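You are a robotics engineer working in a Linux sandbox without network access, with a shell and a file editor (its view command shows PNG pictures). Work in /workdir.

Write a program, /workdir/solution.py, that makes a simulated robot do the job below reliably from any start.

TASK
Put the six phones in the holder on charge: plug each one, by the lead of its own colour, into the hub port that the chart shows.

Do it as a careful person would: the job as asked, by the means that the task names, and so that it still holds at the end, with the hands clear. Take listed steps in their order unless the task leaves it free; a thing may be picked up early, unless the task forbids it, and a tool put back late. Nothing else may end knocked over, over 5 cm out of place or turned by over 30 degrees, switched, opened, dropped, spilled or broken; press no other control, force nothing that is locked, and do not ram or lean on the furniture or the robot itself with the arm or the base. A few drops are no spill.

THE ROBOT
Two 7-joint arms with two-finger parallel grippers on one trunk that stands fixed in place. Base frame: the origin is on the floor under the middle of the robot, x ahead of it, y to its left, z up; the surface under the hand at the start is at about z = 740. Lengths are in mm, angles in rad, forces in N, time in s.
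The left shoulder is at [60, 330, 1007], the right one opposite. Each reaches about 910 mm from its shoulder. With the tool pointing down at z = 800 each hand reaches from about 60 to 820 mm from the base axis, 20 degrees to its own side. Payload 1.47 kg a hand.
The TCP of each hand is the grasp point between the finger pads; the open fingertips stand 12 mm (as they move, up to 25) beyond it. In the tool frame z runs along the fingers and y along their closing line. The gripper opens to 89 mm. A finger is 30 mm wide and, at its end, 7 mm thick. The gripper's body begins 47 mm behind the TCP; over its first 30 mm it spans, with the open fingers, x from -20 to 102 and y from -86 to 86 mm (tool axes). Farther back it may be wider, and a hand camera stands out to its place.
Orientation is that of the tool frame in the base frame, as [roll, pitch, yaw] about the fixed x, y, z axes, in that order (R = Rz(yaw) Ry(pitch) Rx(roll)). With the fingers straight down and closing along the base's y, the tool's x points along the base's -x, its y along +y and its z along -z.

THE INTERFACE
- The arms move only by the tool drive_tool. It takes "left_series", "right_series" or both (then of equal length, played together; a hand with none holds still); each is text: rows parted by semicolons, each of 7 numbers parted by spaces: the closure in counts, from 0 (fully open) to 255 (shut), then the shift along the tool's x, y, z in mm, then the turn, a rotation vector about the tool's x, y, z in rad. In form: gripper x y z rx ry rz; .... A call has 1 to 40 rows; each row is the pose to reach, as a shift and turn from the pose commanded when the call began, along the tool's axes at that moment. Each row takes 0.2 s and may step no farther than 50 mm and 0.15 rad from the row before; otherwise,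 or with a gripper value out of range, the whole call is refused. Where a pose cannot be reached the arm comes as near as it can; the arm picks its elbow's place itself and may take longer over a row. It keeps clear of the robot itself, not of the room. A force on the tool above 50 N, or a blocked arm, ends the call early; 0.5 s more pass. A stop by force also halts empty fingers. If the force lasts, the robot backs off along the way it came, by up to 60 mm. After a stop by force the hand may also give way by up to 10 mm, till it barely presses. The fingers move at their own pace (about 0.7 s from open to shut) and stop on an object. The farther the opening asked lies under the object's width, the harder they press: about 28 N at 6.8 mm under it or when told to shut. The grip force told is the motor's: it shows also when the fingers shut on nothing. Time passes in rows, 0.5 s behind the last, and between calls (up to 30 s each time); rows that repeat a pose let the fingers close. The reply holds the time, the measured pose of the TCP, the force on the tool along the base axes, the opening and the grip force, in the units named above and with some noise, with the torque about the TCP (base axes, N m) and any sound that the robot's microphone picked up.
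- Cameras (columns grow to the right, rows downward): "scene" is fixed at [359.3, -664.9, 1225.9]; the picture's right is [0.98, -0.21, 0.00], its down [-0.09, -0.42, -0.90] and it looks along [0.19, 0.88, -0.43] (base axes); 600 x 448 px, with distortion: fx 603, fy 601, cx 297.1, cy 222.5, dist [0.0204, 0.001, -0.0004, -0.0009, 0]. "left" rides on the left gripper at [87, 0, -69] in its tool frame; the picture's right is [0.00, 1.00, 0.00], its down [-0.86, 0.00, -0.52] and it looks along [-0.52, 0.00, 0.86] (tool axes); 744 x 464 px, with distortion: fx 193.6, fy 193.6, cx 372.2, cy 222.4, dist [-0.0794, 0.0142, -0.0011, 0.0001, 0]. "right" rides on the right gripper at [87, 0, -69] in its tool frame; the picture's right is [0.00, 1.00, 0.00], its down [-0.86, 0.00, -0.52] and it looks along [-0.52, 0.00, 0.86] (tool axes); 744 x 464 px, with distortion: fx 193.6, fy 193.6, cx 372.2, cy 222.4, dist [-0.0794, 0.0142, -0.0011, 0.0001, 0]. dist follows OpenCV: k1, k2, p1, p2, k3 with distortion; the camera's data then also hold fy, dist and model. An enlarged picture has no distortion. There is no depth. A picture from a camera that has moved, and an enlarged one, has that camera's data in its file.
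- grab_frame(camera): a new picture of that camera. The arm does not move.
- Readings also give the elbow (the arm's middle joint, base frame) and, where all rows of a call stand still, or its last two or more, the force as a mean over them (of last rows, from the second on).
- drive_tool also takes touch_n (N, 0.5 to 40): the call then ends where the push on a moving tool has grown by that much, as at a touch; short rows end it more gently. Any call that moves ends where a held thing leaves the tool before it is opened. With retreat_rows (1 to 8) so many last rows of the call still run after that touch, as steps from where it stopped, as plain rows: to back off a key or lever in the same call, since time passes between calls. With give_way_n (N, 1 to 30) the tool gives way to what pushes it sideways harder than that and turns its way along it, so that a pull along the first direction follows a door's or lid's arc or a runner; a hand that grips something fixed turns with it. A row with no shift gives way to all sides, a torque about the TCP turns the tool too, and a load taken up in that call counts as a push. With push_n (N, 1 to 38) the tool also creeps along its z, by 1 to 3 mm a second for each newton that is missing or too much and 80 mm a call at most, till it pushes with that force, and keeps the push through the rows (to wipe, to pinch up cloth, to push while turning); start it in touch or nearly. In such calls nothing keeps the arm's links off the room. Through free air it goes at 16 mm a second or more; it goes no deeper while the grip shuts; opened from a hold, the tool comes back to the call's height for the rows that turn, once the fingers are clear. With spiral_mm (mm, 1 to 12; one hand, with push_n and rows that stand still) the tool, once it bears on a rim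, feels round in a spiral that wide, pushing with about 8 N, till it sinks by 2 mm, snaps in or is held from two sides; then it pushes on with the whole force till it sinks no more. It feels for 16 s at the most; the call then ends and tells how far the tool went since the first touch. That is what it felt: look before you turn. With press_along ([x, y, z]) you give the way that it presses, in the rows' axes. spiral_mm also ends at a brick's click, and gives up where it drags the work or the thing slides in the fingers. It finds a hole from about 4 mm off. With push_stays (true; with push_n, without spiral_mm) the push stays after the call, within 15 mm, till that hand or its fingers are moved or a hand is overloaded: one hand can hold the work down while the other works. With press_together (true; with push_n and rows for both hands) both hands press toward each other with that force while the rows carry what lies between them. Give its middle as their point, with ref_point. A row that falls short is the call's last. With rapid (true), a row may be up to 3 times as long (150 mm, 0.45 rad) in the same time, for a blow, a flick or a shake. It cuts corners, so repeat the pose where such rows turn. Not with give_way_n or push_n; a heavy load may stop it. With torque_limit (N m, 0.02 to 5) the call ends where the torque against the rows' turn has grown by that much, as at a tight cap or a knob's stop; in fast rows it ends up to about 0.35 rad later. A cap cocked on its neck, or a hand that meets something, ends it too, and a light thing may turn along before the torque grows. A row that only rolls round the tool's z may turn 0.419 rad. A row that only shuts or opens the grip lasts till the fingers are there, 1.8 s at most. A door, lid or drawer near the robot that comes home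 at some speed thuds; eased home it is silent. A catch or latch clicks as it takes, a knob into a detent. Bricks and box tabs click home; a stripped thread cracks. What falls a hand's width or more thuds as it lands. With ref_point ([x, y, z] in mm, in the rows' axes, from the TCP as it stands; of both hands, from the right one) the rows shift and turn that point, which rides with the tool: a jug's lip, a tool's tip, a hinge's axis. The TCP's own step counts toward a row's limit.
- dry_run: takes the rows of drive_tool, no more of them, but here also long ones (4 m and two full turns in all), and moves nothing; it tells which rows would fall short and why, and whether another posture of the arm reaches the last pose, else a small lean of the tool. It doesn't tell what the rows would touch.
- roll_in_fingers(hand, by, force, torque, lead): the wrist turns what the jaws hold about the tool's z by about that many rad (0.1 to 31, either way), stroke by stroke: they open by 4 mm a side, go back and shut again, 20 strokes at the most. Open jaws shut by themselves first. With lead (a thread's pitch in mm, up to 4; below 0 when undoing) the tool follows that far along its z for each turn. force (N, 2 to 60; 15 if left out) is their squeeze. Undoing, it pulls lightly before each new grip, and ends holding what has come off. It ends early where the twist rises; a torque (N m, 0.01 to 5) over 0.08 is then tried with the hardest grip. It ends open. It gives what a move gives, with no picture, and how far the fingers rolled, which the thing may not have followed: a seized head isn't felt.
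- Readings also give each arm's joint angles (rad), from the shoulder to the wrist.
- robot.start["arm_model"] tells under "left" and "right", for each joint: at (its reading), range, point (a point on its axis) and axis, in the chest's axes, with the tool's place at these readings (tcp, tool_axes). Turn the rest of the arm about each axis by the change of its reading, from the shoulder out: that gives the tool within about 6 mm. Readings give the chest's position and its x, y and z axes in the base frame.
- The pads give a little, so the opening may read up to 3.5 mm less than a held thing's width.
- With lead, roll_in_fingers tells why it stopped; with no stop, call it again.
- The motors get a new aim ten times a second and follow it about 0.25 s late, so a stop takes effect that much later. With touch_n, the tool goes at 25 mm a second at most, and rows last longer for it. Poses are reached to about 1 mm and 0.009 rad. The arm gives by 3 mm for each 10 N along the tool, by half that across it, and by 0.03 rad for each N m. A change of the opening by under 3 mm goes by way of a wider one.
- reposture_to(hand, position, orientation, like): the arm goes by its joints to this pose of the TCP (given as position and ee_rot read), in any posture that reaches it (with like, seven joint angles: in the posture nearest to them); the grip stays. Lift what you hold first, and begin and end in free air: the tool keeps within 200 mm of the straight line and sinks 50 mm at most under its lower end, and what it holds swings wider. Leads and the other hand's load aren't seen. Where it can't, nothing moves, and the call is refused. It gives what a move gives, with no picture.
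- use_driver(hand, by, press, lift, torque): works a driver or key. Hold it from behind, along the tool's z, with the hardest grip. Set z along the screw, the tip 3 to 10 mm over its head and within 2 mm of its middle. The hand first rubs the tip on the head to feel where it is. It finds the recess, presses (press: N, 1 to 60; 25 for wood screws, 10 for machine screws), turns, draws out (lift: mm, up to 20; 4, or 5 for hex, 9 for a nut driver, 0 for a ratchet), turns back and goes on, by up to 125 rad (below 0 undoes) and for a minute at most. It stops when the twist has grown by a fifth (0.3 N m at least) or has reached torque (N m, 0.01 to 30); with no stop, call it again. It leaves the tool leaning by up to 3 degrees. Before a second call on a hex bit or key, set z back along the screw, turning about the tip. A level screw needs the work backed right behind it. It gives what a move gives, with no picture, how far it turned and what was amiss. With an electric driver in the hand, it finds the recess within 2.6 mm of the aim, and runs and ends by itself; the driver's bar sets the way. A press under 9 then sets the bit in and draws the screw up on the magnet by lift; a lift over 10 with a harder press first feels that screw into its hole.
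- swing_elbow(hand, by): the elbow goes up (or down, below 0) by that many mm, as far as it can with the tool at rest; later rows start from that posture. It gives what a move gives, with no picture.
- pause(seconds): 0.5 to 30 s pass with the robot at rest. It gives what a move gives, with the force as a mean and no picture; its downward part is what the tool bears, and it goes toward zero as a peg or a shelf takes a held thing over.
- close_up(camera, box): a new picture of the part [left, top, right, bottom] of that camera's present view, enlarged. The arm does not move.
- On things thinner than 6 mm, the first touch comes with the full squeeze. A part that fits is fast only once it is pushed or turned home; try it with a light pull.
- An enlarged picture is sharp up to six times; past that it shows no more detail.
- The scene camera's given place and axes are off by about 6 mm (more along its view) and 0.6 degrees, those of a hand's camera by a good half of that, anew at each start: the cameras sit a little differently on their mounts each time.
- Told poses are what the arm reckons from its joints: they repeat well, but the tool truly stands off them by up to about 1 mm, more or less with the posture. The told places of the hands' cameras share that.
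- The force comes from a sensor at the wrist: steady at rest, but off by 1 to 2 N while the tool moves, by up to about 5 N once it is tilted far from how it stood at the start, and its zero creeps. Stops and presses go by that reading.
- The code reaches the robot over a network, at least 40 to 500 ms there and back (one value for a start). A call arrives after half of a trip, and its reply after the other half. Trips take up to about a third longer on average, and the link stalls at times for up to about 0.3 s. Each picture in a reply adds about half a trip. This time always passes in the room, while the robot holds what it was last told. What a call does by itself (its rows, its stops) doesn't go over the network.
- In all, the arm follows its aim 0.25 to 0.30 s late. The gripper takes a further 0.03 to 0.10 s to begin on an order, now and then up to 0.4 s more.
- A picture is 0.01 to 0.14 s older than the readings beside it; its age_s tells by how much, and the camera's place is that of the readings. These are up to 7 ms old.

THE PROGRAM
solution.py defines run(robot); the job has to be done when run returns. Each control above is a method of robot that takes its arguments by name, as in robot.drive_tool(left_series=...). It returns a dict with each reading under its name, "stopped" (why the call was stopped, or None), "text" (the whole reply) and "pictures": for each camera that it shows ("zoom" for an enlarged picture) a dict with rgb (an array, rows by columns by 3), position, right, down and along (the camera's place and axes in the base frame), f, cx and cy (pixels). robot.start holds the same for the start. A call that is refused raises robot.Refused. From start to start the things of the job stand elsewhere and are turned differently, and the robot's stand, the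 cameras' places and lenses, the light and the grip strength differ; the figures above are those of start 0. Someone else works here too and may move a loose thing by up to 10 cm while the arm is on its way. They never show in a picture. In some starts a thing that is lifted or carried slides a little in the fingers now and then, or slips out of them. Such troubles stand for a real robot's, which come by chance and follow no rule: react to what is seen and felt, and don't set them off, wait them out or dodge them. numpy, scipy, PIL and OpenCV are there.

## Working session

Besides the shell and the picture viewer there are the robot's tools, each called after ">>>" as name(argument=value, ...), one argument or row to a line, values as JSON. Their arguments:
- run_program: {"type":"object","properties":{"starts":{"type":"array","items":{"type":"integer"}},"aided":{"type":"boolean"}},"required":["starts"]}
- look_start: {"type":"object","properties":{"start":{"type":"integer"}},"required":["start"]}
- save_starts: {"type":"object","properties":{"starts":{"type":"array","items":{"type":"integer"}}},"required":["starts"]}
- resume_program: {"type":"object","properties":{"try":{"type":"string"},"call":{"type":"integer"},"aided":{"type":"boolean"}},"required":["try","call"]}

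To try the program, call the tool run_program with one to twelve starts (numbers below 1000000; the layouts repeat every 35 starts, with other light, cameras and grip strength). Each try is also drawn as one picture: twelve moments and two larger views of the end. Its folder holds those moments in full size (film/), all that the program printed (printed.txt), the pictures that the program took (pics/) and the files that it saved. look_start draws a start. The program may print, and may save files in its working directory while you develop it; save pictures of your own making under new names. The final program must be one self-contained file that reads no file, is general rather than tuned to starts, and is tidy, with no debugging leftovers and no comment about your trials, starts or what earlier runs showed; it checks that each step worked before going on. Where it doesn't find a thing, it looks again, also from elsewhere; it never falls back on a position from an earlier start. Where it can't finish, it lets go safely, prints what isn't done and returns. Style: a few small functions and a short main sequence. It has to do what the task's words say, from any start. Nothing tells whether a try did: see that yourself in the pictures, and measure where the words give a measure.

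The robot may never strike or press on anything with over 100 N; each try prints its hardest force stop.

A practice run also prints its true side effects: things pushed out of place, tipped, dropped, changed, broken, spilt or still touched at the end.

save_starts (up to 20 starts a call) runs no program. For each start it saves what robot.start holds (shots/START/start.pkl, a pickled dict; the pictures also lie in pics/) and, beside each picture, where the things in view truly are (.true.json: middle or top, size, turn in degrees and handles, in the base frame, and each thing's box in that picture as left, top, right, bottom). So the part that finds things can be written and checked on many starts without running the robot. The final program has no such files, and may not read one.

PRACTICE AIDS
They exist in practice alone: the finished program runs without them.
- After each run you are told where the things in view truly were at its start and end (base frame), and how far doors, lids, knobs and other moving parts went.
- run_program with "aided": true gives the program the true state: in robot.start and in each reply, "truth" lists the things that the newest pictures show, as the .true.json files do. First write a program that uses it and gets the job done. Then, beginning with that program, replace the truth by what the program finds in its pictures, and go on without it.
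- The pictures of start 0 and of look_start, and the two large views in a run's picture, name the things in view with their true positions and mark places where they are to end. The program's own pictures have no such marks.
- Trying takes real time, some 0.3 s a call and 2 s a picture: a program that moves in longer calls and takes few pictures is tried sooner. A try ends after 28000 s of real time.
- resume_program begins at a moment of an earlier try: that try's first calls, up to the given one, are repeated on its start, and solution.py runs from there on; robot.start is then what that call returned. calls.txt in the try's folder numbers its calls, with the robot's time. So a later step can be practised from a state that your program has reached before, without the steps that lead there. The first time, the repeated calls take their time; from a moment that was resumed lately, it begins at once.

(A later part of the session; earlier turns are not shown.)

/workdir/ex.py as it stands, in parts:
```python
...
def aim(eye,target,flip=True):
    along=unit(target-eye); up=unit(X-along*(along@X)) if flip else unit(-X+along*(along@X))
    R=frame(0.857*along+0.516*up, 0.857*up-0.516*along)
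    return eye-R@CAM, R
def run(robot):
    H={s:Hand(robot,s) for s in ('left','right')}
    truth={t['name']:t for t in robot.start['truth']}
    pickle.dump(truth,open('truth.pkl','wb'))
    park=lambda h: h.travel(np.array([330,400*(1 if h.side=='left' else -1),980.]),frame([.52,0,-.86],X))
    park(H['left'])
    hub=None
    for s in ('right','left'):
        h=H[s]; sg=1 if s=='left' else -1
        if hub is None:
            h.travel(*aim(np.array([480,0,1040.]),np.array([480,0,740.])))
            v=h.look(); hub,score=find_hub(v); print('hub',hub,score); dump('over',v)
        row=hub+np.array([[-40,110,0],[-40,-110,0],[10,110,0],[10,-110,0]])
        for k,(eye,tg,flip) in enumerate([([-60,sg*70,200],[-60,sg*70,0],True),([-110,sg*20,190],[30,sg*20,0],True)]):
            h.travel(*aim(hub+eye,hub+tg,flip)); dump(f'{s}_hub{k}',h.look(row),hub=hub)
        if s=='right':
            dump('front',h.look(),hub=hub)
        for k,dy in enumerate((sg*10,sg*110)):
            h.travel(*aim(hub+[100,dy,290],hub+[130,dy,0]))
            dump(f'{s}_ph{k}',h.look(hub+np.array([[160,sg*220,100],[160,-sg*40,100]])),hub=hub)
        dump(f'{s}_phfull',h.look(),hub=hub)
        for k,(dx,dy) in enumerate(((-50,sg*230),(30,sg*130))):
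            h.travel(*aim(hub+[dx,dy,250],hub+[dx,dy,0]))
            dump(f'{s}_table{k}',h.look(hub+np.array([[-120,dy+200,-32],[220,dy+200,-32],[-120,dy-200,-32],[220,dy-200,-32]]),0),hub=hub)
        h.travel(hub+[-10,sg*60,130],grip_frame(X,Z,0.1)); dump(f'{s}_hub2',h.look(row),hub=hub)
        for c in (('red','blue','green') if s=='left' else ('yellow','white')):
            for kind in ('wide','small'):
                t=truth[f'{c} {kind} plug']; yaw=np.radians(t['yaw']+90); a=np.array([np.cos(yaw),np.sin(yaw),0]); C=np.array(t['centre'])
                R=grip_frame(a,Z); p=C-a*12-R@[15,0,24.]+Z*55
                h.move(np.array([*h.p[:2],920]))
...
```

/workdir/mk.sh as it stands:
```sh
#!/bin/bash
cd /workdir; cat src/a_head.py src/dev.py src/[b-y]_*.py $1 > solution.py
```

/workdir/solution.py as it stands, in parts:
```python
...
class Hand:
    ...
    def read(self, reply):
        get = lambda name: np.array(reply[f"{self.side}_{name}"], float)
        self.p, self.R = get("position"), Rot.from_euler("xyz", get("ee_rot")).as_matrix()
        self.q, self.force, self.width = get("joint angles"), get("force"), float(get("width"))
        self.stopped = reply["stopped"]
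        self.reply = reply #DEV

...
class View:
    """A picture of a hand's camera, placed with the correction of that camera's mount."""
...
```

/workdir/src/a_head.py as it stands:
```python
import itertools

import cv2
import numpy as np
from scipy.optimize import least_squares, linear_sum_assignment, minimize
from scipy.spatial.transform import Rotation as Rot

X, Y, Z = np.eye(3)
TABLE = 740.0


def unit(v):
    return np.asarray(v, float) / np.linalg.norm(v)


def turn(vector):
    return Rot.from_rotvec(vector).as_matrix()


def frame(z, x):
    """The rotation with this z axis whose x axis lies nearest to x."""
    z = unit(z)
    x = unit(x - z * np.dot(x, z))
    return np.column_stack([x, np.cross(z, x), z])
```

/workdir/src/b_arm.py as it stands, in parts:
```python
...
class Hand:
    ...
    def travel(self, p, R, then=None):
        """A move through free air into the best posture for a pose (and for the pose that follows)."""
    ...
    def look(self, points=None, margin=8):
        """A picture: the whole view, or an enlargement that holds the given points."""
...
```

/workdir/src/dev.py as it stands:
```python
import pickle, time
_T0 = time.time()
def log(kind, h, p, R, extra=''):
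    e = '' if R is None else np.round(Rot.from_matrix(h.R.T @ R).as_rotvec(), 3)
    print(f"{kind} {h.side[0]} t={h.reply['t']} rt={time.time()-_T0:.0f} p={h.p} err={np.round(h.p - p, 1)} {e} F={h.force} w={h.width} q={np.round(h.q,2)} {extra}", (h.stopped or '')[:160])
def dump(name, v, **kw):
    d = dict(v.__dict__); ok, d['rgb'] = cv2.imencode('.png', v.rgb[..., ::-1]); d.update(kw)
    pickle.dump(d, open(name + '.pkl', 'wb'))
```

>>> run_program(
  starts=[0,14],
  aided=true,
)

```text
start 0: the program ran to its end; ended at 136 s after 110 calls; force stops 0; side effects: none; picture: runs/007_start0/film.png
truly, at the start (base frame, mm): red charging lead middle [612.0, 402.0, 743.0]; red wide plug middle [728.0, 427.0, 744.0], turned -86.0 degrees; red small plug middle [730.0, 391.0, 744.0], turned -86.0 degrees; blue charging lead middle [477.0, 390.0, 742.0]; blue wide plug middle [598.0, 386.0, 744.0], turned -101.0 degrees; blue small plug middle [594.0, 350.0, 745.0], turned -101.0 degrees; green charging lead middle [501.0, 265.0, 742.0]; green wide plug middle [615.0, 301.0, 744.0], turned -81.0 degrees; green small plug middle [621.0, 266.0, 744.0], turned -81.0 degrees; yellow charging lead middle [564.0, -6.0, 742.0]; yellow wide plug middle [643.0, 87.0, 744.0], turned -68.0 degrees; yellow small plug middle [656.0, 54.0, 744.0], turned -68.0 degrees; white charging lead middle [507.0, -99.0, 742.0]; white wide plug middle [627.0, -98.0, 744.0], turned -98.0 degrees; white small plug middle [625.0, -134.0, 745.0], turned -98.0 degrees; purple charging lead middle [579.0, -159.0, 742.0]
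truly, at the end (base frame, mm): red charging lead middle [612.0, 402.0, 743.0]; red wide plug middle [728.0, 427.0, 744.0], turned -86.0 degrees; red small plug middle [730.0, 391.0, 744.0], turned -86.0 degrees; blue charging lead middle [477.0, 390.0, 742.0]; blue wide plug middle [598.0, 386.0, 744.0], turned -101.0 degrees; blue small plug middle [594.0, 350.0, 745.0], turned -101.0 degrees; green charging lead middle [501.0, 265.0, 742.0]; green wide plug middle [615.0, 301.0, 744.0], turned -81.0 degrees; green small plug middle [621.0, 266.0, 744.0], turned -81.0 degrees; yellow charging lead middle [564.0, -6.0, 742.0]; yellow wide plug middle [643.0, 87.0, 744.0], turned -68.0 degrees; yellow small plug middle [656.0, 54.0, 744.0], turned -68.0 degrees; white charging lead middle [507.0, -99.0, 742.0]; white wide plug middle [627.0, -98.0, 744.0], turned -98.0 degrees; white small plug middle [625.0, -134.0, 745.0], turned -98.0 degrees; purple charging lead middle [579.0, -159.0, 742.0]
58  0.62] [ 0.03  0.01 -0.03 -0.    0.01 -0.01  0.  ] 
repo l t=118.0 rt=155 p=[610.4 300.4 920.2] err=[0.  0.1 0.2] [-0.004  0.002 -0.001] F=[ 0.4  0.1 -0.2] w=40.5 q=[ 0.51  0.67 -0.74  1.37 -2.65 -0.98 -0.11] [ 0.    0.   -0.   -0.01 -0.   -0.    0.01] 
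move l t=119.2 rt=157 p=[609.8 299.7 826.4] err=[-0.6 -0.6  0.1] [ 0.    -0.004 -0.   ] F=[-0.1 -0.5  0. ] w=40.5 q=[ 0.48  0.76 -0.67  1.5  -2.57 -0.77 -0.18] {} 
move l t=120.6 rt=159 p=[609.5 300.5 920.1] err=[-0.3  0.8  0.1]  F=[ 0.9 -0.4 -1.2] w=40.5 q=[ 0.52  0.68 -0.76  1.36 -2.64 -0.99 -0.12] {} 
repo l t=121.6 rt=161 p=[616.3 265.3 920.2] err=[-0.1  0.   0.2] [ 0.001 -0.004 -0.   ] F=[ 0.6 -0.5 -0.6] w=40.5 q=[ 0.57  0.73 -0.77  1.29 -2.63 -1.02 -0.04] [-0.01 -0.01  0.02  0.   -0.02  0.01  0.01] 
move l t=122.9 rt=162 p=[616.9 265.3 826.9] err=[0.5 0.  0.6] [-0.001  0.003  0.001] F=[ 0.5  0.3 -0.1] w=40.5 q=[ 0.56  0.8  -0.7   1.44 -2.56 -0.8  -0.11] {} 
move l t=125.0 rt=165 p=[616.9 265.3 928.7] err=[ 0.   0.  -1.3]  F=[ 0.3 -0.1 -0.4] w=88.7 q=[ 0.58  0.74 -0.8   1.27 -2.61 -1.04 -0.04] {} 
repo l t=127.1 rt=167 p=[544.7 299.3 941. ] err=[-0.4  0.1 -0.6] [0.004 0.001 0.002] F=[ 1.   0.1 -0.1] w=88.7 q=[ 0.29  0.02 -0.6   2.38 -1.72 -0.46 -0.29] [-0.13 -0.    0.13  0.    0.01 -0.   -0.01] 
repo l t=129.2 rt=169 p=[509.5 316.  948.8] err=[0.3 0.  0.8] [-0.001 -0.001 -0.002] F=[ 1.5  0.4 -0.1] w=88.7 q=[-0.01 -0.26 -0.23  2.68 -1.29 -0.17 -0.41] [ 0.01 -0.   -0.01  0.    0.02  0.   -0.02] 
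repo l t=130.5 rt=170 p=[473.5 333.2 954.4] err=[ 0.1  0.4 -0. ] [ 0.001 -0.001  0.002] F=[ 1.7 -0.3 -0.3] w=88.7 q=[-0.1  -0.5   0.02  2.83 -0.81  0.13 -0.56] [-0.    0.   -0.   -0.   -0.01 -0.    0.01] 
repo l t=131.8 rt=171 p=[437.7 349.7 960.8] err=[ 0.1  0.1 -0.1] [ 0.002 -0.003 -0.001] F=[ 1.4  0.1 -0.1] w=88.7 q=[-0.19 -0.66  0.23  2.85 -0.38  0.42 -0.67] [-0.01 -0.    0.02 -0.    0.01 -0.   -0.  ] 
repo l t=133.2 rt=172 p=[401.9 365.5 968.3] err=[ 0.2 -0.9  1. ] [ 0.001 -0.002  0.004] F=[ 0.8  0.  -0.2] w=88.7 q=[-0.4  -0.78  0.41  2.78  0.08  0.72 -0.8 ] [ 0.    0.   -0.    0.   -0.01 -0.   -0.  ] 
repo l t=134.4 rt=174 p=[366.3 382.6 974.2] err=[ 0.4 -0.6  0.5] [-0.001  0.002  0.002] F=[ 0.7 -0.3  0. ] w=88.7 q=[-0.7  -0.93  0.49  2.76  0.48  0.99 -0.89] [-0.04 -0.02  0.03 -0.    0.04  0.01 -0.04] 
repo l t=135.7 rt=176 p=[330.2 399.4 980.6] err=[ 0.1 -0.6  0.5] [ 0.001  0.001 -0.003] F=[ 0.9 -0.1 -0.3] w=88.7 q=[-1.03 -1.38  0.48  2.95  0.93  1.24 -1.02] [-0.07 -0.03  0.03 -0.01  0.05  0.06 -0.04]

start 14: the program ran to its end; ended at 121 s after 99 calls; force stops 0; side effects: none; picture: runs/007_start14/film.png
truly, at the start (base frame, mm): red charging lead middle [419.0, 342.0, 742.0]; red wide plug middle [527.0, 376.0, 744.0], turned -84.0 degrees; red small plug middle [545.0, 341.0, 744.0], turned -84.0 degrees; blue charging lead middle [309.0, 379.0, 743.0]; blue wide plug middle [429.0, 382.0, 744.0], turned -97.0 degrees; blue small plug middle [427.0, 342.0, 745.0], turned -100.0 degrees; green charging lead middle [404.0, 230.0, 743.0]; green wide plug middle [474.0, 182.0, 744.0], turned -78.0 degrees; green small plug middle [481.0, 147.0, 744.0], turned -78.0 degrees; yellow charging lead middle [415.0, -53.0, 743.0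]; yellow wide plug middle [477.0, 49.0, 744.0], turned -71.0 degrees; yellow small plug middle [488.0, 15.0, 744.0], turned -71.0 degrees; white charging lead middle [287.0, -187.0, 742.0]; white wide plug middle [396.0, -136.0, 744.0], turned -73.0 degrees; white small plug middle [410.0, -169.0, 745.0], turned -73.0 degrees; purple charging lead middle [439.0, -191.0, 742.0]
truly, at the end (base frame, mm): red charging lead middle [419.0, 342.0, 742.0]; red wide plug middle [527.0, 376.0, 744.0], turned -84.0 degrees; red small plug middle [545.0, 341.0, 744.0], turned -84.0 degrees; blue charging lead middle [309.0, 379.0, 743.0]; blue wide plug middle [429.0, 382.0, 744.0], turned -97.0 degrees; blue small plug middle [427.0, 342.0, 745.0], turned -100.0 degrees; green charging lead middle [404.0, 230.0, 743.0]; green wide plug middle [474.0, 182.0, 744.0], turned -78.0 degrees; green small plug middle [481.0, 147.0, 744.0], turned -78.0 degrees; yellow charging lead middle [415.0, -53.0, 743.0]; yellow wide plug middle [477.0, 49.0, 744.0], turned -71.0 degrees; yellow small plug middle [488.0, 15.0, 744.0], turned -71.0 degrees; white charging lead middle [287.0, -187.0, 742.0]; white wide plug middle [396.0, -136.0, 744.0], turned -73.0 degrees; white small plug middle [410.0, -169.0, 745.0], turned -73.0 degrees; purple charging lead middle [439.0, -191.0, 742.0]
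rt=137 p=[422.1 342.4 920.2] err=[-0.3 -0.4  0.2] [0.004 0.    0.002] F=[ 0.3 -0.2 -0.2] w=40.5 q=[-0.14 -0.51  0.08  2.75  0.18  0.62  2.78] [-0.02  0.    0.02 -0.    0.02 -0.   -0.02] 
move l t=100.7 rt=139 p=[422.6 342.5 826.9] err=[ 0.2 -0.3 -0.4] [-0.004  0.001 -0.   ] F=[ 0.  -0.2  0.2] w=40.5 q=[-0.06 -0.22  0.05  2.85  0.31  0.23  2.66] {} 
move l t=102.0 rt=141 p=[422.7 342.6 920.5] err=[0.1 0.1 0.5]  F=[ 0.1 -0.3  0.4] w=40.5 q=[-0.15 -0.51  0.1   2.75  0.21  0.62  2.75] {} 
repo l t=104.3 rt=143 p=[434.9 302.7 921.1] err=[0.3 0.2 0.3] [-0.001  0.    -0.003] F=[0.2 0.1 0. ] w=40.5 q=[-0.01 -0.44  0.08  2.69  0.09  0.62  1.48] [ 0.  0. -0.  0. -0. -0.  0.] 
repo l t=106.5 rt=146 p=[445.9 262.6 920.6] err=[-0.3  0.6  0. ] [ 0.    -0.001  0.003] F=[-0.1  0.1  0.3] w=40.5 q=[ 0.15 -0.37  0.04  2.63 -0.05  0.63  0.22] [-0.01  0.    0.02 -0.    0.01  0.   -0.01] 
repo l t=108.8 rt=148 p=[457.6 221.4 920.4] err=[-0.2 -0.1  0.1] [-0.001  0.002 -0.004] F=[-0.1  0.3 -0.3] w=40.5 q=[ 0.29 -0.29  0.01  2.56 -0.18  0.63 -1.04] [-0.02  0.    0.02  0.    0.01 -0.   -0.01] 
repo l t=111.0 rt=149 p=[469.8 180.6 919.6] err=[ 0.4 -0.4 -0.4] [-0.004  0.001 -0.002] F=[ 0.   0.  -0.1] w=40.5 q=[ 0.44 -0.2  -0.03  2.48 -0.3   0.63 -2.31] [-0.03  0.    0.03 -0.    0.01  0.   -0.  ] 
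move l t=112.2 rt=151 p=[468.4 181.6 826.7] err=[-1.   0.6  0.4] [ 0.001 -0.004 -0.002] F=[-0.2 -0.2  0.1] w=40.5 q=[ 0.39  0.02 -0.03  2.56 -0.47  0.35 -2.14] {} 
move l t=113.6 rt=153 p=[468.  181.3 919.7] err=[-0.4 -0.3 -0.3]  F=[ 0.1 -0.2  0. ] w=40.5 q=[ 0.42 -0.2  -0.02  2.48 -0.29  0.64 -2.32] {} 
repo l t=114.5 rt=154 p=[476.6 146.  919.7] err=[ 0.2 -0.  -0.3] [ 0.001 -0.004 -0.002] F=[0.2 0.  0.2] w=40.5 q=[ 0.45 -0.13  0.03  2.4  -0.3   0.66 -2.24] [ 0.04 -0.   -0.03  0.   -0.01 -0.    0.01] 
move l t=115.7 rt=156 p=[477.  145.9 827.1] err=[ 0.6 -0.1  0.8] [-0.002  0.     0.   ] F=[ 0.3 -0.5  0.5] w=40.5 q=[ 0.42  0.08  0.02  2.48 -0.49  0.39 -2.06] {} 
move l t=117.2 rt=158 p=[475.7 145.6 930. ] err=[-1.3 -0.3  0. ]  F=[-0.1 -0.1  0.2] w=88.5 q=[ 0.44 -0.15  0.04  2.4  -0.29  0.68 -2.25] {} 
repo l t=118.9 rt=160 p=[402.2 272.9 955.2] err=[-0.6  0.3  0.1] [ 0.001 -0.     0.006] F=[-0.3 -0.2  0.4] w=88.5 q=[-0.29 -0.54  0.37  2.57  0.34  0.99 -1.65] [ 0.  0. -0.  0. -0. -0. -0.] 
repo l t=120.7 rt=162 p=[330.4 399.9 979.7] err=[ 0.3 -0.1 -0.4] [ 0.003 -0.004  0.004] F=[ 0.2 -0.3  0.1] w=88.5 q=[-1.03 -1.38  0.48  2.95  0.93  1.24 -1.02] [-0.07 -0.03  0.03 -0.01  0.04  0.06 -0.04]
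```

```bash
cd /workdir
cat > dv.py <<'E'
import pickle, glob, sys, os, numpy as np, cv2, importlib.util
sys.path.insert(0,'/workdir')
src=''.join(open(f).read() for f in ['/workdir/src/a_head.py','/workdir/src/dev.py']+sorted(glob.glob('/workdir/src/[b-y]_*.py')))
open('/workdir/tmp/lib.py','w').write(src)
sys.path.insert(0,'/workdir/tmp')
from lib import *
import lib
np.set_printoptions(precision=2,suppress=True,linewidth=170)
def load(f):
    d=pickle.load(open(f,'rb')); v=View.__new__(View); v.__dict__.update(d)
    v.rgb=cv2.imdecode(d['rgb'],1)[...,::-1].copy(); v.name=os.path.basename(f)[:-4]; return v
def montage(ims,nc,sc=1.0,names=None,out='/workdir/tmp/a.png'):
    H=max(i.shape[0] for i in ims); W=max(i.shape[1] for i in ims); t=[]
    for k,i in enumerate(ims):
        if i.ndim==2: i=np.dstack([i]*3)
        c=np.zeros((H,W,3),np.uint8); c[:i.shape[0],:i.shape[1]]=i
        c=cv2.resize(c,None,fx=sc,fy=sc,interpolation=cv2.INTER_AREA if sc<1 else cv2.INTER_CUBIC)
        if names: cv2.putText(c,str(names[k]),(3,14),0,0.5,(255,255,0),1)
        t.append(c)
    while len(t)%nc: t.append(np.zeros_like(t[0]))
    cv2.imwrite(out,np.vstack([np.hstack(t[j:j+nc]) for j in range(0,len(t),nc)])[...,::-1])
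def show(files,nc,sc):
    vs=[load(f) for f in files]; montage([v.rgb for v in vs],nc,sc,[v.name for v in vs])
E
python3 - <<'E'
from dv import *
R='runs/007_start0/'
show([R+n+'.pkl' for n in 'over front right_hub0 right_hub1 right_hub2 right_ph0 right_ph1 right_phfull right_table0 right_table1 left_table0 left_ph1'.split()],3,0.8)
E
```

```text
(no output)
```

View /workdir/tmp/a.png

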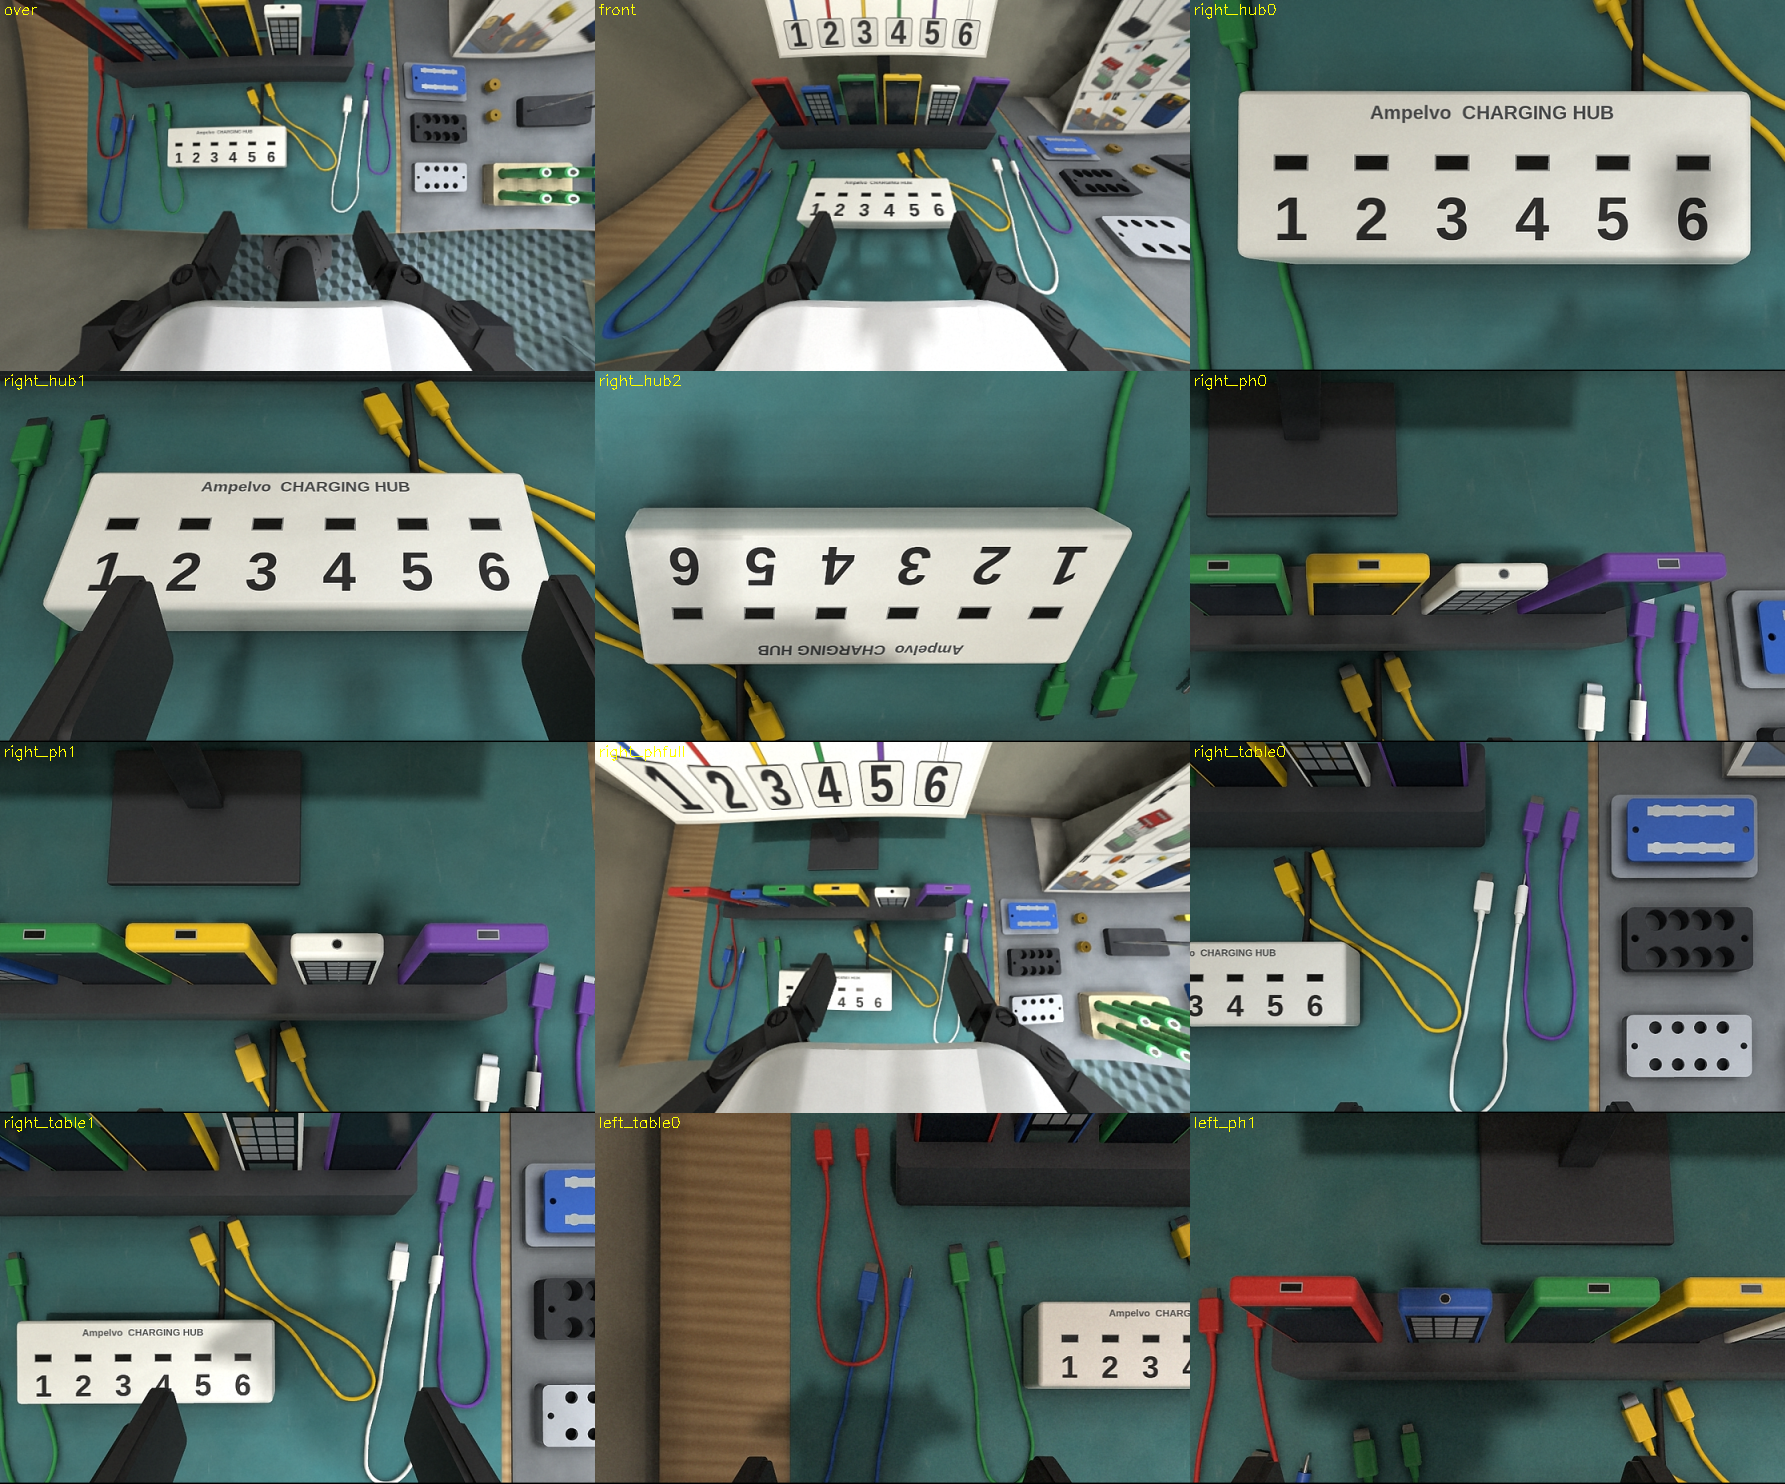

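```bash
cd /workdir; python3 - <<'E'
s=open('src/dev.py').read()
s=s.replace("def log(kind","_LOG = open('log.txt', 'w') if __name__ != 'lib' else None\ndef note(*a):\n    print(*a, file=_LOG, flush=True)\ndef log(kind").replace('    print(f"{kind}','    note(f"{kind}')
open('src/dev.py','w').write(s)
s=open('ex.py').read()
s=s.replace("np.array([330,400*(1 if h.side=='left' else -1),980.]),frame([.52,0,-.86],X)","np.array([400,370*(1 if h.side=='left' else -1),1000.]),frame([.1,0,-1],X)")
s=s.replace("""            dump('front',h.look(),hub=hub)
""","""            h.travel(*aim(hub+[0,0,290],hub+[330,0,50]))
            dump('chart',h.look(hub+np.array([[290,280,80],[290,-280,80],[370,0,370]])),hub=hub); dump('chartfull',h.look(),hub=hub)
""").replace("        dump(f'{s}_phfull',h.look(),hub=hub)\n","").replace("print('hub'","note('hub'")
s=s.replace("[[160,sg*220,100],[160,-sg*40,100]]","[[160,sg*230,100],[160,-sg*10,100]]")
open('ex.py','w').write(s)
E
./mk.sh ex.py
```

```text
(no output)
```

>>> run_program(
  starts=[2,4,8,12,16,20,22,29],
  aided=true,
)

```text
start 2: the program ran to its end; ended at 114 s after 95 calls; force stops 0; side effects: none; picture: runs/008_start2/film.png
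truly, at the start (base frame, mm): red charging lead middle [448.0, 375.0, 742.0]; red wide plug middle [562.0, 415.0, 744.0], turned -79.0 degrees; red small plug middle [568.0, 379.0, 744.0], turned -79.0 degrees; blue charging lead middle [401.0, 295.0, 742.0]; blue wide plug middle [517.0, 327.0, 744.0], turned -83.0 degrees; blue small plug middle [524.0, 292.0, 745.0], turned -83.0 degrees; green charging lead middle [460.0, 222.0, 742.0]; green wide plug middle [576.0, 223.0, 744.0], turned -88.0 degrees; green small plug middle [577.0, 187.0, 744.0], turned -88.0 degrees; yellow charging lead middle [486.0, -12.0, 757.0]; yellow wide plug middle [589.0, -33.0, 744.0], turned -95.0 degrees; yellow small plug middle [586.0, -69.0, 744.0], turned -95.0 degrees; white charging lead middle [414.0, -114.0, 743.0]; white wide plug middle [532.0, -140.0, 744.0], turned -111.0 degrees; white small plug middle [521.0, -173.0, 746.0], turned -112.0 degrees; purple charging lead middle [565.0, -181.0, 742.0]
truly, at the end (base frame, mm): red charging lead middle [448.0, 375.0, 742.0]; red wide plug middle [562.0, 415.0, 744.0], turned -79.0 degrees; red small plug middle [568.0, 379.0, 744.0], turned -79.0 degrees; blue charging lead middle [401.0, 295.0, 742.0]; blue wide plug middle [517.0, 327.0, 744.0], turned -83.0 degrees; blue small plug middle [524.0, 292.0, 745.0], turned -83.0 degrees; green charging lead middle [460.0, 222.0, 742.0]; green wide plug middle [576.0, 223.0, 744.0], turned -88.0 degrees; green small plug middle [577.0, 187.0, 744.0], turned -88.0 degrees; yellow charging lead middle [486.0, -12.0, 757.0]; yellow wide plug middle [589.0, -33.0, 744.0], turned -95.0 degrees; yellow small plug middle [586.0, -69.0, 744.0], turned -95.0 degrees;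 white charging lead middle [414.0, -114.0, 743.0]; white wide plug middle [532.0, -140.0, 744.0], turned -111.0 degrees; white small plug middle [521.0, -173.0, 746.0], turned -112.0 degrees; purple charging lead middle [565.0, -181.0, 742.0]

start 4: the program ran to its end; ended at 120 s after 96 calls; force stops 0; side effects: none; picture: runs/008_start4/film.png
truly, at the start (base frame, mm): red charging lead middle [427.0, 329.0, 742.0]; red wide plug middle [547.0, 333.0, 744.0], turned -97.0 degrees; red small plug middle [543.0, 297.0, 744.0], turned -97.0 degrees; blue charging lead middle [511.0, 265.0, 742.0]; blue wide plug middle [631.0, 283.0, 744.0], turned -94.0 degrees; blue small plug middle [632.0, 247.0, 745.0], turned -94.0 degrees; green charging lead middle [512.0, 188.0, 742.0]; green wide plug middle [630.0, 165.0, 744.0], turned -109.0 degrees; green small plug middle [618.0, 131.0, 744.0], turned -109.0 degrees; yellow charging lead middle [533.0, -37.0, 758.0]; yellow wide plug middle [619.0, -49.0, 744.0], turned -83.0 degrees; yellow small plug middle [623.0, -84.0, 744.0], turned -83.0 degrees; white charging lead middle [530.0, -142.0, 742.0]; white wide plug middle [649.0, -123.0, 744.0], turned -89.0 degrees; white small plug middle [652.0, -159.0, 745.0], turned -89.0 degrees; purple charging lead middle [480.0, -279.0, 742.0]
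truly, at the end (base frame, mm): red charging lead middle [427.0, 329.0, 742.0]; red wide plug middle [547.0, 333.0, 744.0], turned -97.0 degrees; red small plug middle [543.0, 297.0, 744.0], turned -97.0 degrees; blue charging lead middle [511.0, 265.0, 742.0]; blue wide plug middle [631.0, 283.0, 744.0], turned -94.0 degrees; blue small plug middle [632.0, 247.0, 745.0], turned -94.0 degrees; green charging lead middle [512.0, 188.0, 742.0]; green wide plug middle [630.0, 165.0, 744.0], turned -109.0 degrees; green small plug middle [618.0, 131.0, 744.0], turned -109.0 degrees; yellow charging lead middle [533.0, -37.0, 758.0]; yellow wide plug middle [619.0, -49.0, 744.0], turned -83.0 degrees; yellow small plug middle [623.0, -84.0, 744.0], turned -83.0 degrees; white charging lead middle [530.0, -142.0, 742.0]; white wide plug middle [649.0, -123.0, 744.0], turned -89.0 degrees; white small plug middle [652.0, -159.0, 745.0], turned -89.0 degrees; purple charging lead middle [480.0, -279.0, 742.0]

start 8: the program ran to its end; ended at 119 s after 100 calls; force stops 0; side effects: none; picture: runs/008_start8/film.png
truly, at the start (base frame, mm): red charging lead middle [595.0, 265.0, 746.0]; red wide plug middle [686.0, 341.0, 744.0], turned -55.0 degrees; red small plug middle [707.0, 311.0, 744.0], turned -55.0 degrees; blue charging lead middle [499.0, 292.0, 742.0]; blue wide plug middle [616.0, 267.0, 744.0], turned -111.0 degrees; blue small plug middle [607.0, 233.0, 745.0], turned -111.0 degrees; green charging lead middle [556.0, 183.0, 742.0]; green wide plug middle [624.0, 126.0, 744.0], turned -87.0 degrees; green small plug middle [625.0, 90.0, 744.0], turned -87.0 degrees; yellow charging lead middle [541.0, -55.0, 756.0];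 yellow wide plug middle [646.0, -21.0, 744.0], turned -83.0 degrees; yellow small plug middle [650.0, -57.0, 744.0], turned -83.0 degrees; white charging lead middle [520.0, -119.0, 742.0]; white wide plug middle [638.0, -141.0, 744.0], turned -109.0 degrees; white small plug middle [629.0, -177.0, 745.0], turned -109.0 degrees; purple charging lead middle [524.0, -286.0, 742.0]
truly, at the end (base frame, mm): red charging lead middle [595.0, 265.0, 746.0]; red wide plug middle [686.0, 341.0, 744.0], turned -55.0 degrees; red small plug middle [707.0, 311.0, 744.0], turned -55.0 degrees; blue charging lead middle [499.0, 292.0, 742.0]; blue wide plug middle [616.0, 267.0, 744.0], turned -111.0 degrees; blue small plug middle [607.0, 233.0, 745.0], turned -111.0 degrees; green charging lead middle [556.0, 183.0, 742.0]; green wide plug middle [624.0, 126.0, 744.0], turned -87.0 degrees; green small plug middle [625.0, 90.0, 744.0], turned -87.0 degrees; yellow charging lead middle [541.0, -55.0, 756.0]; yellow wide plug middle [646.0, -21.0, 744.0], turned -83.0 degrees; yellow small plug middle [650.0, -57.0, 744.0], turned -83.0 degrees; white charging lead middle [520.0, -119.0, 742.0]; white wide plug middle [638.0, -141.0, 744.0], turned -109.0 degrees; white small plug middle [629.0, -177.0, 745.0], turned -109.0 degrees; purple charging lead middle [524.0, -286.0, 742.0]

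start 12: the program ran to its end; ended at 118 s after 97 calls; force stops 0; side effects: none; picture: runs/008_start12/film.png
truly, at the start (base frame, mm): red charging lead middle [429.0, 383.0, 742.0]; red wide plug middle [546.0, 411.0, 744.0], turned -85.0 degrees; red small plug middle [548.0, 375.0, 744.0], turned -85.0 degrees; blue charging lead middle [387.0, 282.0, 742.0]; blue wide plug middle [503.0, 314.0, 744.0], turned -83.0 degrees; blue small plug middle [510.0, 279.0, 745.0], turned -83.0 degrees; green charging lead middle [460.0, 259.0, 745.0]; green wide plug middle [580.0, 255.0, 744.0], turned -105.0 degrees; green small plug middle [570.0, 220.0, 744.0], turned -105.0 degrees; yellow charging lead middle [520.0, 55.0, 773.0]; yellow wide plug middle [604.0, -6.0, 744.0], turned -121.0 degrees; yellow small plug middle [585.0, -37.0, 744.0], turned -121.0 degrees; white charging lead middle [460.0, -115.0, 742.0]; white wide plug middle [578.0, -136.0, 744.0], turned -109.0 degrees; white small plug middle [570.0, -171.0, 745.0], turned -109.0 degrees; purple charging lead middle [337.0, -252.0, 741.0]
truly, at the end (base frame, mm): red charging lead middle [429.0, 383.0, 742.0]; red wide plug middle [546.0, 411.0, 744.0], turned -85.0 degrees; red small plug middle [548.0, 375.0, 744.0], turned -85.0 degrees; blue charging lead middle [387.0, 282.0, 742.0]; blue wide plug middle [503.0, 314.0, 744.0], turned -83.0 degrees; blue small plug middle [510.0, 279.0, 745.0], turned -83.0 degrees; green charging lead middle [460.0, 259.0, 745.0]; green wide plug middle [580.0, 255.0, 744.0], turned -105.0 degrees; green small plug middle [570.0, 220.0, 744.0], turned -105.0 degrees; yellow charging lead middle [520.0, 55.0, 773.0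]; yellow wide plug middle [604.0, -6.0, 744.0], turned -121.0 degrees; yellow small plug middle [585.0, -37.0, 744.0], turned -121.0 degrees; white charging lead middle [460.0, -115.0, 742.0]; white wide plug middle [578.0, -136.0, 744.0], turned -109.0 degrees; white small plug middle [570.0, -171.0, 745.0], turned -109.0 degrees; purple charging lead middle [337.0, -252.0, 741.0]

start 16: the program ran to its end; ended at 142 s after 99 calls; force stops 0; side effects: none; picture: runs/008_start16/film.png
truly, at the start (base frame, mm): red charging lead middle [584.0, 309.0, 742.0]; red wide plug middle [691.0, 338.0, 744.0], turned -65.0 degrees; red small plug middle [707.0, 306.0, 744.0], turned -65.0 degrees; blue charging lead middle [468.0, 257.0, 743.0]; blue wide plug middle [586.0, 284.0, 744.0], turned -84.0 degrees; blue small plug middle [589.0, 249.0, 745.0], turned -86.0 degrees; green charging lead middle [477.0, 205.0, 743.0]; green wide plug middle [597.0, 210.0, 744.0], turned -93.0 degrees; green small plug middle [592.0, 174.0, 744.0], turned -96.0 degrees; yellow charging lead middle [550.0, -130.0, 742.0]; yellow wide plug middle [634.0, -44.0, 744.0], turned -53.0 degrees; yellow small plug middle [655.0, -73.0, 744.0], turned -53.0 degrees; white charging lead middle [438.0, -187.0, 743.0]; white wide plug middle [556.0, -177.0, 746.0], turned -95.0 degrees; white small plug middle [561.0, -213.0, 745.0], turned -93.0 degrees; purple charging lead middle [378.0, -247.0, 740.0]
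truly, at the end (base frame, mm): red charging lead middle [584.0, 309.0, 742.0]; red wide plug middle [691.0, 338.0, 744.0], turned -65.0 degrees; red small plug middle [707.0, 306.0, 744.0], turned -65.0 degrees; blue charging lead middle [468.0, 257.0, 743.0]; blue wide plug middle [586.0, 284.0, 744.0], turned -84.0 degrees; blue small plug middle [589.0, 249.0, 745.0], turned -86.0 degrees; green charging lead middle [477.0, 205.0, 743.0]; green wide plug middle [597.0, 210.0, 744.0], turned -93.0 degrees; green small plug middle [592.0, 174.0, 744.0], turned -96.0 degrees; yellow charging lead middle [550.0, -130.0, 742.0]; yellow wide plug middle [634.0, -44.0, 744.0], turned -53.0 degrees; yellow small plug middle [655.0, -73.0, 744.0], turned -53.0 degrees; white charging lead middle [438.0, -187.0, 743.0]; white wide plug middle [556.0, -177.0, 746.0], turned -95.0 degrees; white small plug middle [561.0, -213.0, 745.0], turned -93.0 degrees; purple charging lead middle [378.0, -247.0, 740.0]

start 20: the program ran to its end; ended at 138 s after 99 calls; force stops 0; side effects: none; picture: runs/008_start20/film.png
truly, at the start (base frame, mm): red charging lead middle [378.0, 332.0, 739.0]; red wide plug middle [497.0, 342.0, 744.0], turned -94.0 degrees; red small plug middle [495.0, 306.0, 744.0], turned -94.0 degrees; blue charging lead middle [564.0, 234.0, 745.0]; blue wide plug middle [657.0, 308.0, 744.0], turned -62.0 degrees; blue small plug middle [677.0, 278.0, 745.0], turned -62.0 degrees; green charging lead middle [442.0, 226.0, 742.0]; green wide plug middle [561.0, 216.0, 744.0], turned -103.0 degrees; green small plug middle [553.0, 181.0, 744.0], turned -103.0 degrees; yellow charging lead middle [525.0, -118.0, 742.0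]; yellow wide plug middle [624.0, -50.0, 744.0], turned -79.0 degrees; yellow small plug middle [631.0, -85.0, 744.0], turned -79.0 degrees; white charging lead middle [386.0, -209.0, 740.0]; white wide plug middle [500.0, -173.0, 744.0], turned -81.0 degrees; white small plug middle [509.0, -207.0, 745.0], turned -81.0 degrees; purple charging lead middle [637.0, -210.0, 742.0]
truly, at the end (base frame, mm): red charging lead middle [378.0, 332.0, 739.0]; red wide plug middle [497.0, 342.0, 744.0], turned -94.0 degrees; red small plug middle [495.0, 306.0, 744.0], turned -94.0 degrees; blue charging lead middle [564.0, 234.0, 745.0]; blue wide plug middle [657.0, 308.0, 744.0], turned -62.0 degrees; blue small plug middle [677.0, 278.0, 745.0], turned -62.0 degrees; green charging lead middle [442.0, 226.0, 742.0]; green wide plug middle [561.0, 216.0, 744.0], turned -103.0 degrees; green small plug middle [553.0, 181.0, 744.0], turned -103.0 degrees; yellow charging lead middle [525.0, -118.0, 742.0]; yellow wide plug middle [624.0, -50.0, 744.0], turned -79.0 degrees; yellow small plug middle [631.0, -85.0, 744.0], turned -79.0 degrees; white charging lead middle [386.0, -209.0, 740.0]; white wide plug middle [500.0, -173.0, 744.0], turned -81.0 degrees; white small plug middle [509.0, -207.0, 745.0], turned -81.0 degrees; purple charging lead middle [637.0, -210.0, 742.0]
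UNREACH

start 22: the program ran to its end; ended at 163 s after 104 calls; force stops 0; side effects: none; picture: runs/008_start22/film.png
truly, at the start (base frame, mm): red charging lead middle [571.0, 299.0, 744.0]; red wide plug middle [677.0, 348.0, 744.0], turned -65.0 degrees; red small plug middle [692.0, 315.0, 744.0], turned -65.0 degrees; blue charging lead middle [505.0, 285.0, 742.0]; blue wide plug middle [625.0, 276.0, 744.0], turned -103.0 degrees; blue small plug middle [620.0, 241.0, 745.0], turned -103.0 degrees; green charging lead middle [428.0, 184.0, 742.0]; green wide plug middle [547.0, 202.0, 744.0], turned -90.0 degrees; green small plug middle [547.0, 166.0, 744.0], turned -90.0 degrees; yellow charging lead middle [548.0, -159.0, 742.0]; yellow wide plug middle [639.0, -80.0, 744.0], turned -58.0 degrees; yellow small plug middle [658.0, -111.0, 744.0], turned -58.0 degrees; white charging lead middle [498.0, -253.0, 742.0]; white wide plug middle [603.0, -196.0, 744.0], turned -70.0 degrees; white small plug middle [619.0, -229.0, 745.0], turned -70.0 degrees; purple charging lead middle [582.0, -209.0, 746.0]
truly, at the end (base frame, mm): red charging lead middle [571.0, 299.0, 744.0]; red wide plug middle [677.0, 348.0, 744.0], turned -65.0 degrees; red small plug middle [692.0, 315.0, 744.0], turned -65.0 degrees; blue charging lead middle [505.0, 285.0, 742.0]; blue wide plug middle [625.0, 276.0, 744.0], turned -103.0 degrees; blue small plug middle [620.0, 241.0, 745.0], turned -103.0 degrees; green charging lead middle [428.0, 184.0, 742.0]; green wide plug middle [547.0, 202.0, 744.0], turned -90.0 degrees; green small plug middle [547.0, 166.0, 744.0], turned -90.0 degrees; yellow charging lead middle [548.0, -159.0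, 742.0]; yellow wide plug middle [639.0, -80.0, 744.0], turned -58.0 degrees; yellow small plug middle [658.0, -111.0, 744.0], turned -58.0 degrees; white charging lead middle [498.0, -253.0, 742.0]; white wide plug middle [603.0, -196.0, 744.0], turned -70.0 degrees; white small plug middle [619.0, -229.0, 745.0], turned -70.0 degrees; purple charging lead middle [582.0, -209.0, 746.0]

start 29: the program ran to its end; ended at 139 s after 113 calls; force stops 1, the hardest at 50 N; side effects: none; picture: runs/008_start29/film.png
truly, at the start (base frame, mm): red charging lead middle [543.0, 362.0, 742.0]; red wide plug middle [662.0, 381.0, 744.0], turned -94.0 degrees; red small plug middle [661.0, 344.0, 744.0], turned -87.0 degrees; blue charging lead middle [465.0, 368.0, 745.0]; blue wide plug middle [583.0, 346.0, 748.0], turned -109.0 degrees; blue small plug middle [577.0, 315.0, 745.0], turned -109.0 degrees; green charging lead middle [460.0, 237.0, 742.0]; green wide plug middle [580.0, 251.0, 744.0], turned -92.0 degrees; green small plug middle [578.0, 215.0, 744.0], turned -92.0 degrees; yellow charging lead middle [461.0, -50.0, 746.0]; yellow wide plug middle [577.0, -30.0, 744.0], turned -119.0 degrees; yellow small plug middle [559.0, -61.0, 744.0], turned -119.0 degrees; white charging lead middle [482.0, -84.0, 742.0]; white wide plug middle [599.0, -110.0, 744.0], turned -111.0 degrees; white small plug middle [589.0, -145.0, 745.0], turned -111.0 degrees; purple charging lead middle [369.0, -191.0, 742.0]
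truly, at the end (base frame, mm): red charging lead middle [543.0, 362.0, 742.0]; red wide plug middle [662.0, 381.0, 744.0], turned -94.0 degrees; red small plug middle [661.0, 344.0, 744.0], turned -87.0 degrees; blue charging lead middle [465.0, 368.0, 745.0]; blue wide plug middle [583.0, 346.0, 748.0], turned -109.0 degrees; blue small plug middle [577.0, 315.0, 745.0], turned -109.0 degrees; green charging lead middle [460.0, 237.0, 742.0]; green wide plug middle [580.0, 251.0, 744.0], turned -92.0 degrees; green small plug middle [578.0, 215.0, 744.0], turned -92.0 degrees; yellow charging lead middle [461.0, -50.0, 746.0]; yellow wide plug middle [577.0, -30.0, 744.0], turned -119.0 degrees; yellow small plug middle [559.0, -61.0, 744.0], turned -119.0 degrees; white charging lead middle [482.0, -84.0, 742.0]; white wide plug middle [599.0, -110.0, 744.0], turned -111.0 degrees; white small plug middle [589.0, -145.0, 745.0], turned -111.0 degrees; purple charging lead middle [369.0, -191.0, 742.0]
```

```bash
cd /workdir; grep -B3 -A2 -E 'stopped' runs/008_start29/log.txt | cut -c1-330; python3 - <<'E'
from dv import *
show([f'runs/008_start{s}/{n}.pkl' for s in (2,16,20,22) for n in ('chart','left_table0','right_table0','left_ph1')],4,0.62)
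E
```

```text
repo l t=1.9 rt=2 p=[ 480.7  359.  1027.2] err=[ 6.6 -7.1 -4.4] [ 0.058 -0.08   0.099] F=[ 0.3  1.6 -0.5] w=88.8 q=[ 1.15  0.33 -1.7   1.93  0.8   1.72  1.73] [ 0.   -0.17  0.03  0.02 -0.05 -0.05 -0.06] stopped (left hand): the arm was blocked; the commanded pose is now the measured one
repo l t=2.9 rt=2 p=[ 479.2  357.7 1023.3] err=[29.8 -9.7  2.3] [ 0.014 -0.091  0.83 ] F=[-0.1  1.5 -0.6] w=88.8 q=[ 1.14  0.31 -1.68  1.93  0.79  1.71  1.69] [-0.45 -0.49  0.59  0.14 -0.29 -0.23 -0.62] stopped (left hand): the arm was blocked; the commanded pose is now the measured one
repo l t=4.0 rt=3 p=[ 476.3  357.6 1013.1] err=[ 76.3 -12.4  13.1] [0.117 0.835 2.255] F=[ 0.  -0.5 -0.2] w=88.8 q=[ 1.09  0.3  -1.62  1.94  0.77  1.7   1.64] [-1.22 -0.84  1.62  0.52 -0.76 -0.59 -1.77] stopped (left hand): the arm was blocked; the commanded pose is now the measured one
repo r t=7.1 rt=6 p=[448.8 -32.6 979.3] err=[-0.6  0.4  0.1] [0.003 0.    0.001] F=[ 0.2 -0.6  0.4] w=88.8 q=[ 0.54 -0.06  0.22  2.13 -0.35  0.93 -0.6 ] [ 0.16  0.   -0.16 -0.   -0.01  0.    0.  ] 
repo r t=10.1 rt=9 p=[ 4.411e+02 -3.000e-01  9.361e+02] err=[ 0.  -0.3  0.1] [ 0.002  0.001 -0.   ] F=[-0.2 -0.5  1. ] w=88.8 q=[ 0.76 -0.04  0.05  2.32 -0.72  0.6   1.36] [ 0.07  0.   -0.07  0.   -0.01 -0.    0.01] 
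--
repo r t=52.2 rt=67 p=[ 399.9 -370.  1000.2] err=[-0.1  0.   0.2] [-0.003 -0.005 -0.002] F=[ 0.2 -0.5  0.4] w=88.8 q=[-0.11 -0.54 -0.01  2.47  0.01  1.11 -0.13] [-0.01  0.    0.01 -0.    0.    0.   -0.  ] 
repo l t=53.7 rt=69 p=[455.3 306.  977.8] err=[-0.4 -0.5  0.5] [ 0.001  0.    -0.003] F=[-0.2 -0.4 -0.2] w=88.8 q=[ 0.91 -0.14 -1.07  2.12  0.36  1.35  1.54] [ 0.07 -0.02 -0.07  0.   -0.02 -0.01  0.02] 
repo l t=55.1 rt=71 p=[435.6 253.  940.5] err=[ 0.1 -2.  -1.7] [-0.008 -0.003  0.001] F=[ 0.1 -0.1  0. ] w=88.8 q=[ 0.89 -0.37 -0.73  2.41 -0.1   0.99  1.51] [-0.05  0.01  0.04  0.    0.02 -0.   -0.02] 
repo l t=56.9 rt=72 p=[444.5 242.2 939.3] err=[29.2 38.7 32.2] [-0.125  0.343  0.595] F=[-0.3 -0.3 -0.2] w=88.8 q=[ 0.87 -0.32 -0.67  2.4  -0.09  0.95  1.48] [-0.21 -0.09  0.42  0.3  -0.41 -0.32 -0.07] stopped (left hand): the arm was blocked; the commanded pose is now the measured one
repo l t=58.6 rt=74 p=[395.2 152.  872.2] err=[0.1 0.  0.2] [-0.006 -0.003 -0.002] F=[ 0.   0.3 -0.1] w=88.8 q=[ 0.37 -0.35  0.13  2.84 -0.91  0.27  1.34] [ 0.03  0.   -0.03 -0.   -0.02 -0.    0.01] 
repo l t=60.2 rt=76 p=[400.2 139.6 869.2] err=[ 0.1 -0.3 -0. ] [-0.003  0.002 -0.002] F=[-0.2  0.  -0.6] w=88.8 q=[ 0.44 -0.29 -0.05  2.94 -0.44 -0.09  1.05] [-0.   -0.    0.01  0.    0.04 -0.   -0.02] 
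--
repo l t=100.3 rt=123 p=[656.9 362.9 919. ] err=[ 0.2 -0.3 -0.5] [ 0.     0.004 -0.001] F=[ 0.   0.  -0.7] w=40.4 q=[-0.74  0.32  0.86  2.21  1.06 -0.21 -1.36] [-0.03  0.01  0.03  0.01 -0.05 -0.01  0.04] 
repo l t=102.0 rt=124 p=[656.4 353.5 920. ] err=[-0.1  0.   0.3] [-0.002  0.    -0.003] F=[ 0.2 -0.2 -0.4] w=40.4 q=[-0.88  0.3   0.84  2.16  0.24  0.24 -2.04] [ 0.01 -0.   -0.01 -0.    0.01  0.   -0.01] 
repo l t=103.7 rt=126 p=[656.4 343.9 919.4] err=[ 0.   0.2 -0.6] [-0.  0.  0.] F=[-0.1 -0.1 -0.3] w=40.4 q=[-0.81  0.41  0.87  1.91 -0.5   0.71 -2.78] [-0.    0.    0.01 -0.   -0.    0.    0.  ] 
move l t=105.1 rt=127 p=[656.5 342.9 845.6] err=[ 0.2 -0.9 19.3] [-0.002  0.     0.   ] F=[ 0.   0.3 -0.4] w=40.0 q=[-0.71  0.53  0.74  1.96 -0.65  0.56 -2.66] {} stopped in row 3 (left hand): the force on the tool passed its limit at 50 N (the readings are from after the stop); the commanded pose is now the measured one
move l t=106.2 rt=129 p=[655.7 342.6 920.5] err=[-0.8 -0.3  0.5]  F=[ 0.1 -0.1 -0.5] w=40.4 q=[-0.8   0.4   0.86  1.92 -0.49  0.7  -2.78] {} 
repo l t=108.6 rt=131 p=[636.3 343.9 920.7] err=[ 0.2 -0.1  0.8] [-0.004  0.004 -0.004] F=[ 0.1  0.1 -0.6] w=40.4 q=[-0.59  0.27  0.61  1.99 -0.3   0.67 -1.44] [-0.04  0.01  0.04 -0.01 -0.02  0.01  0.01] 
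```

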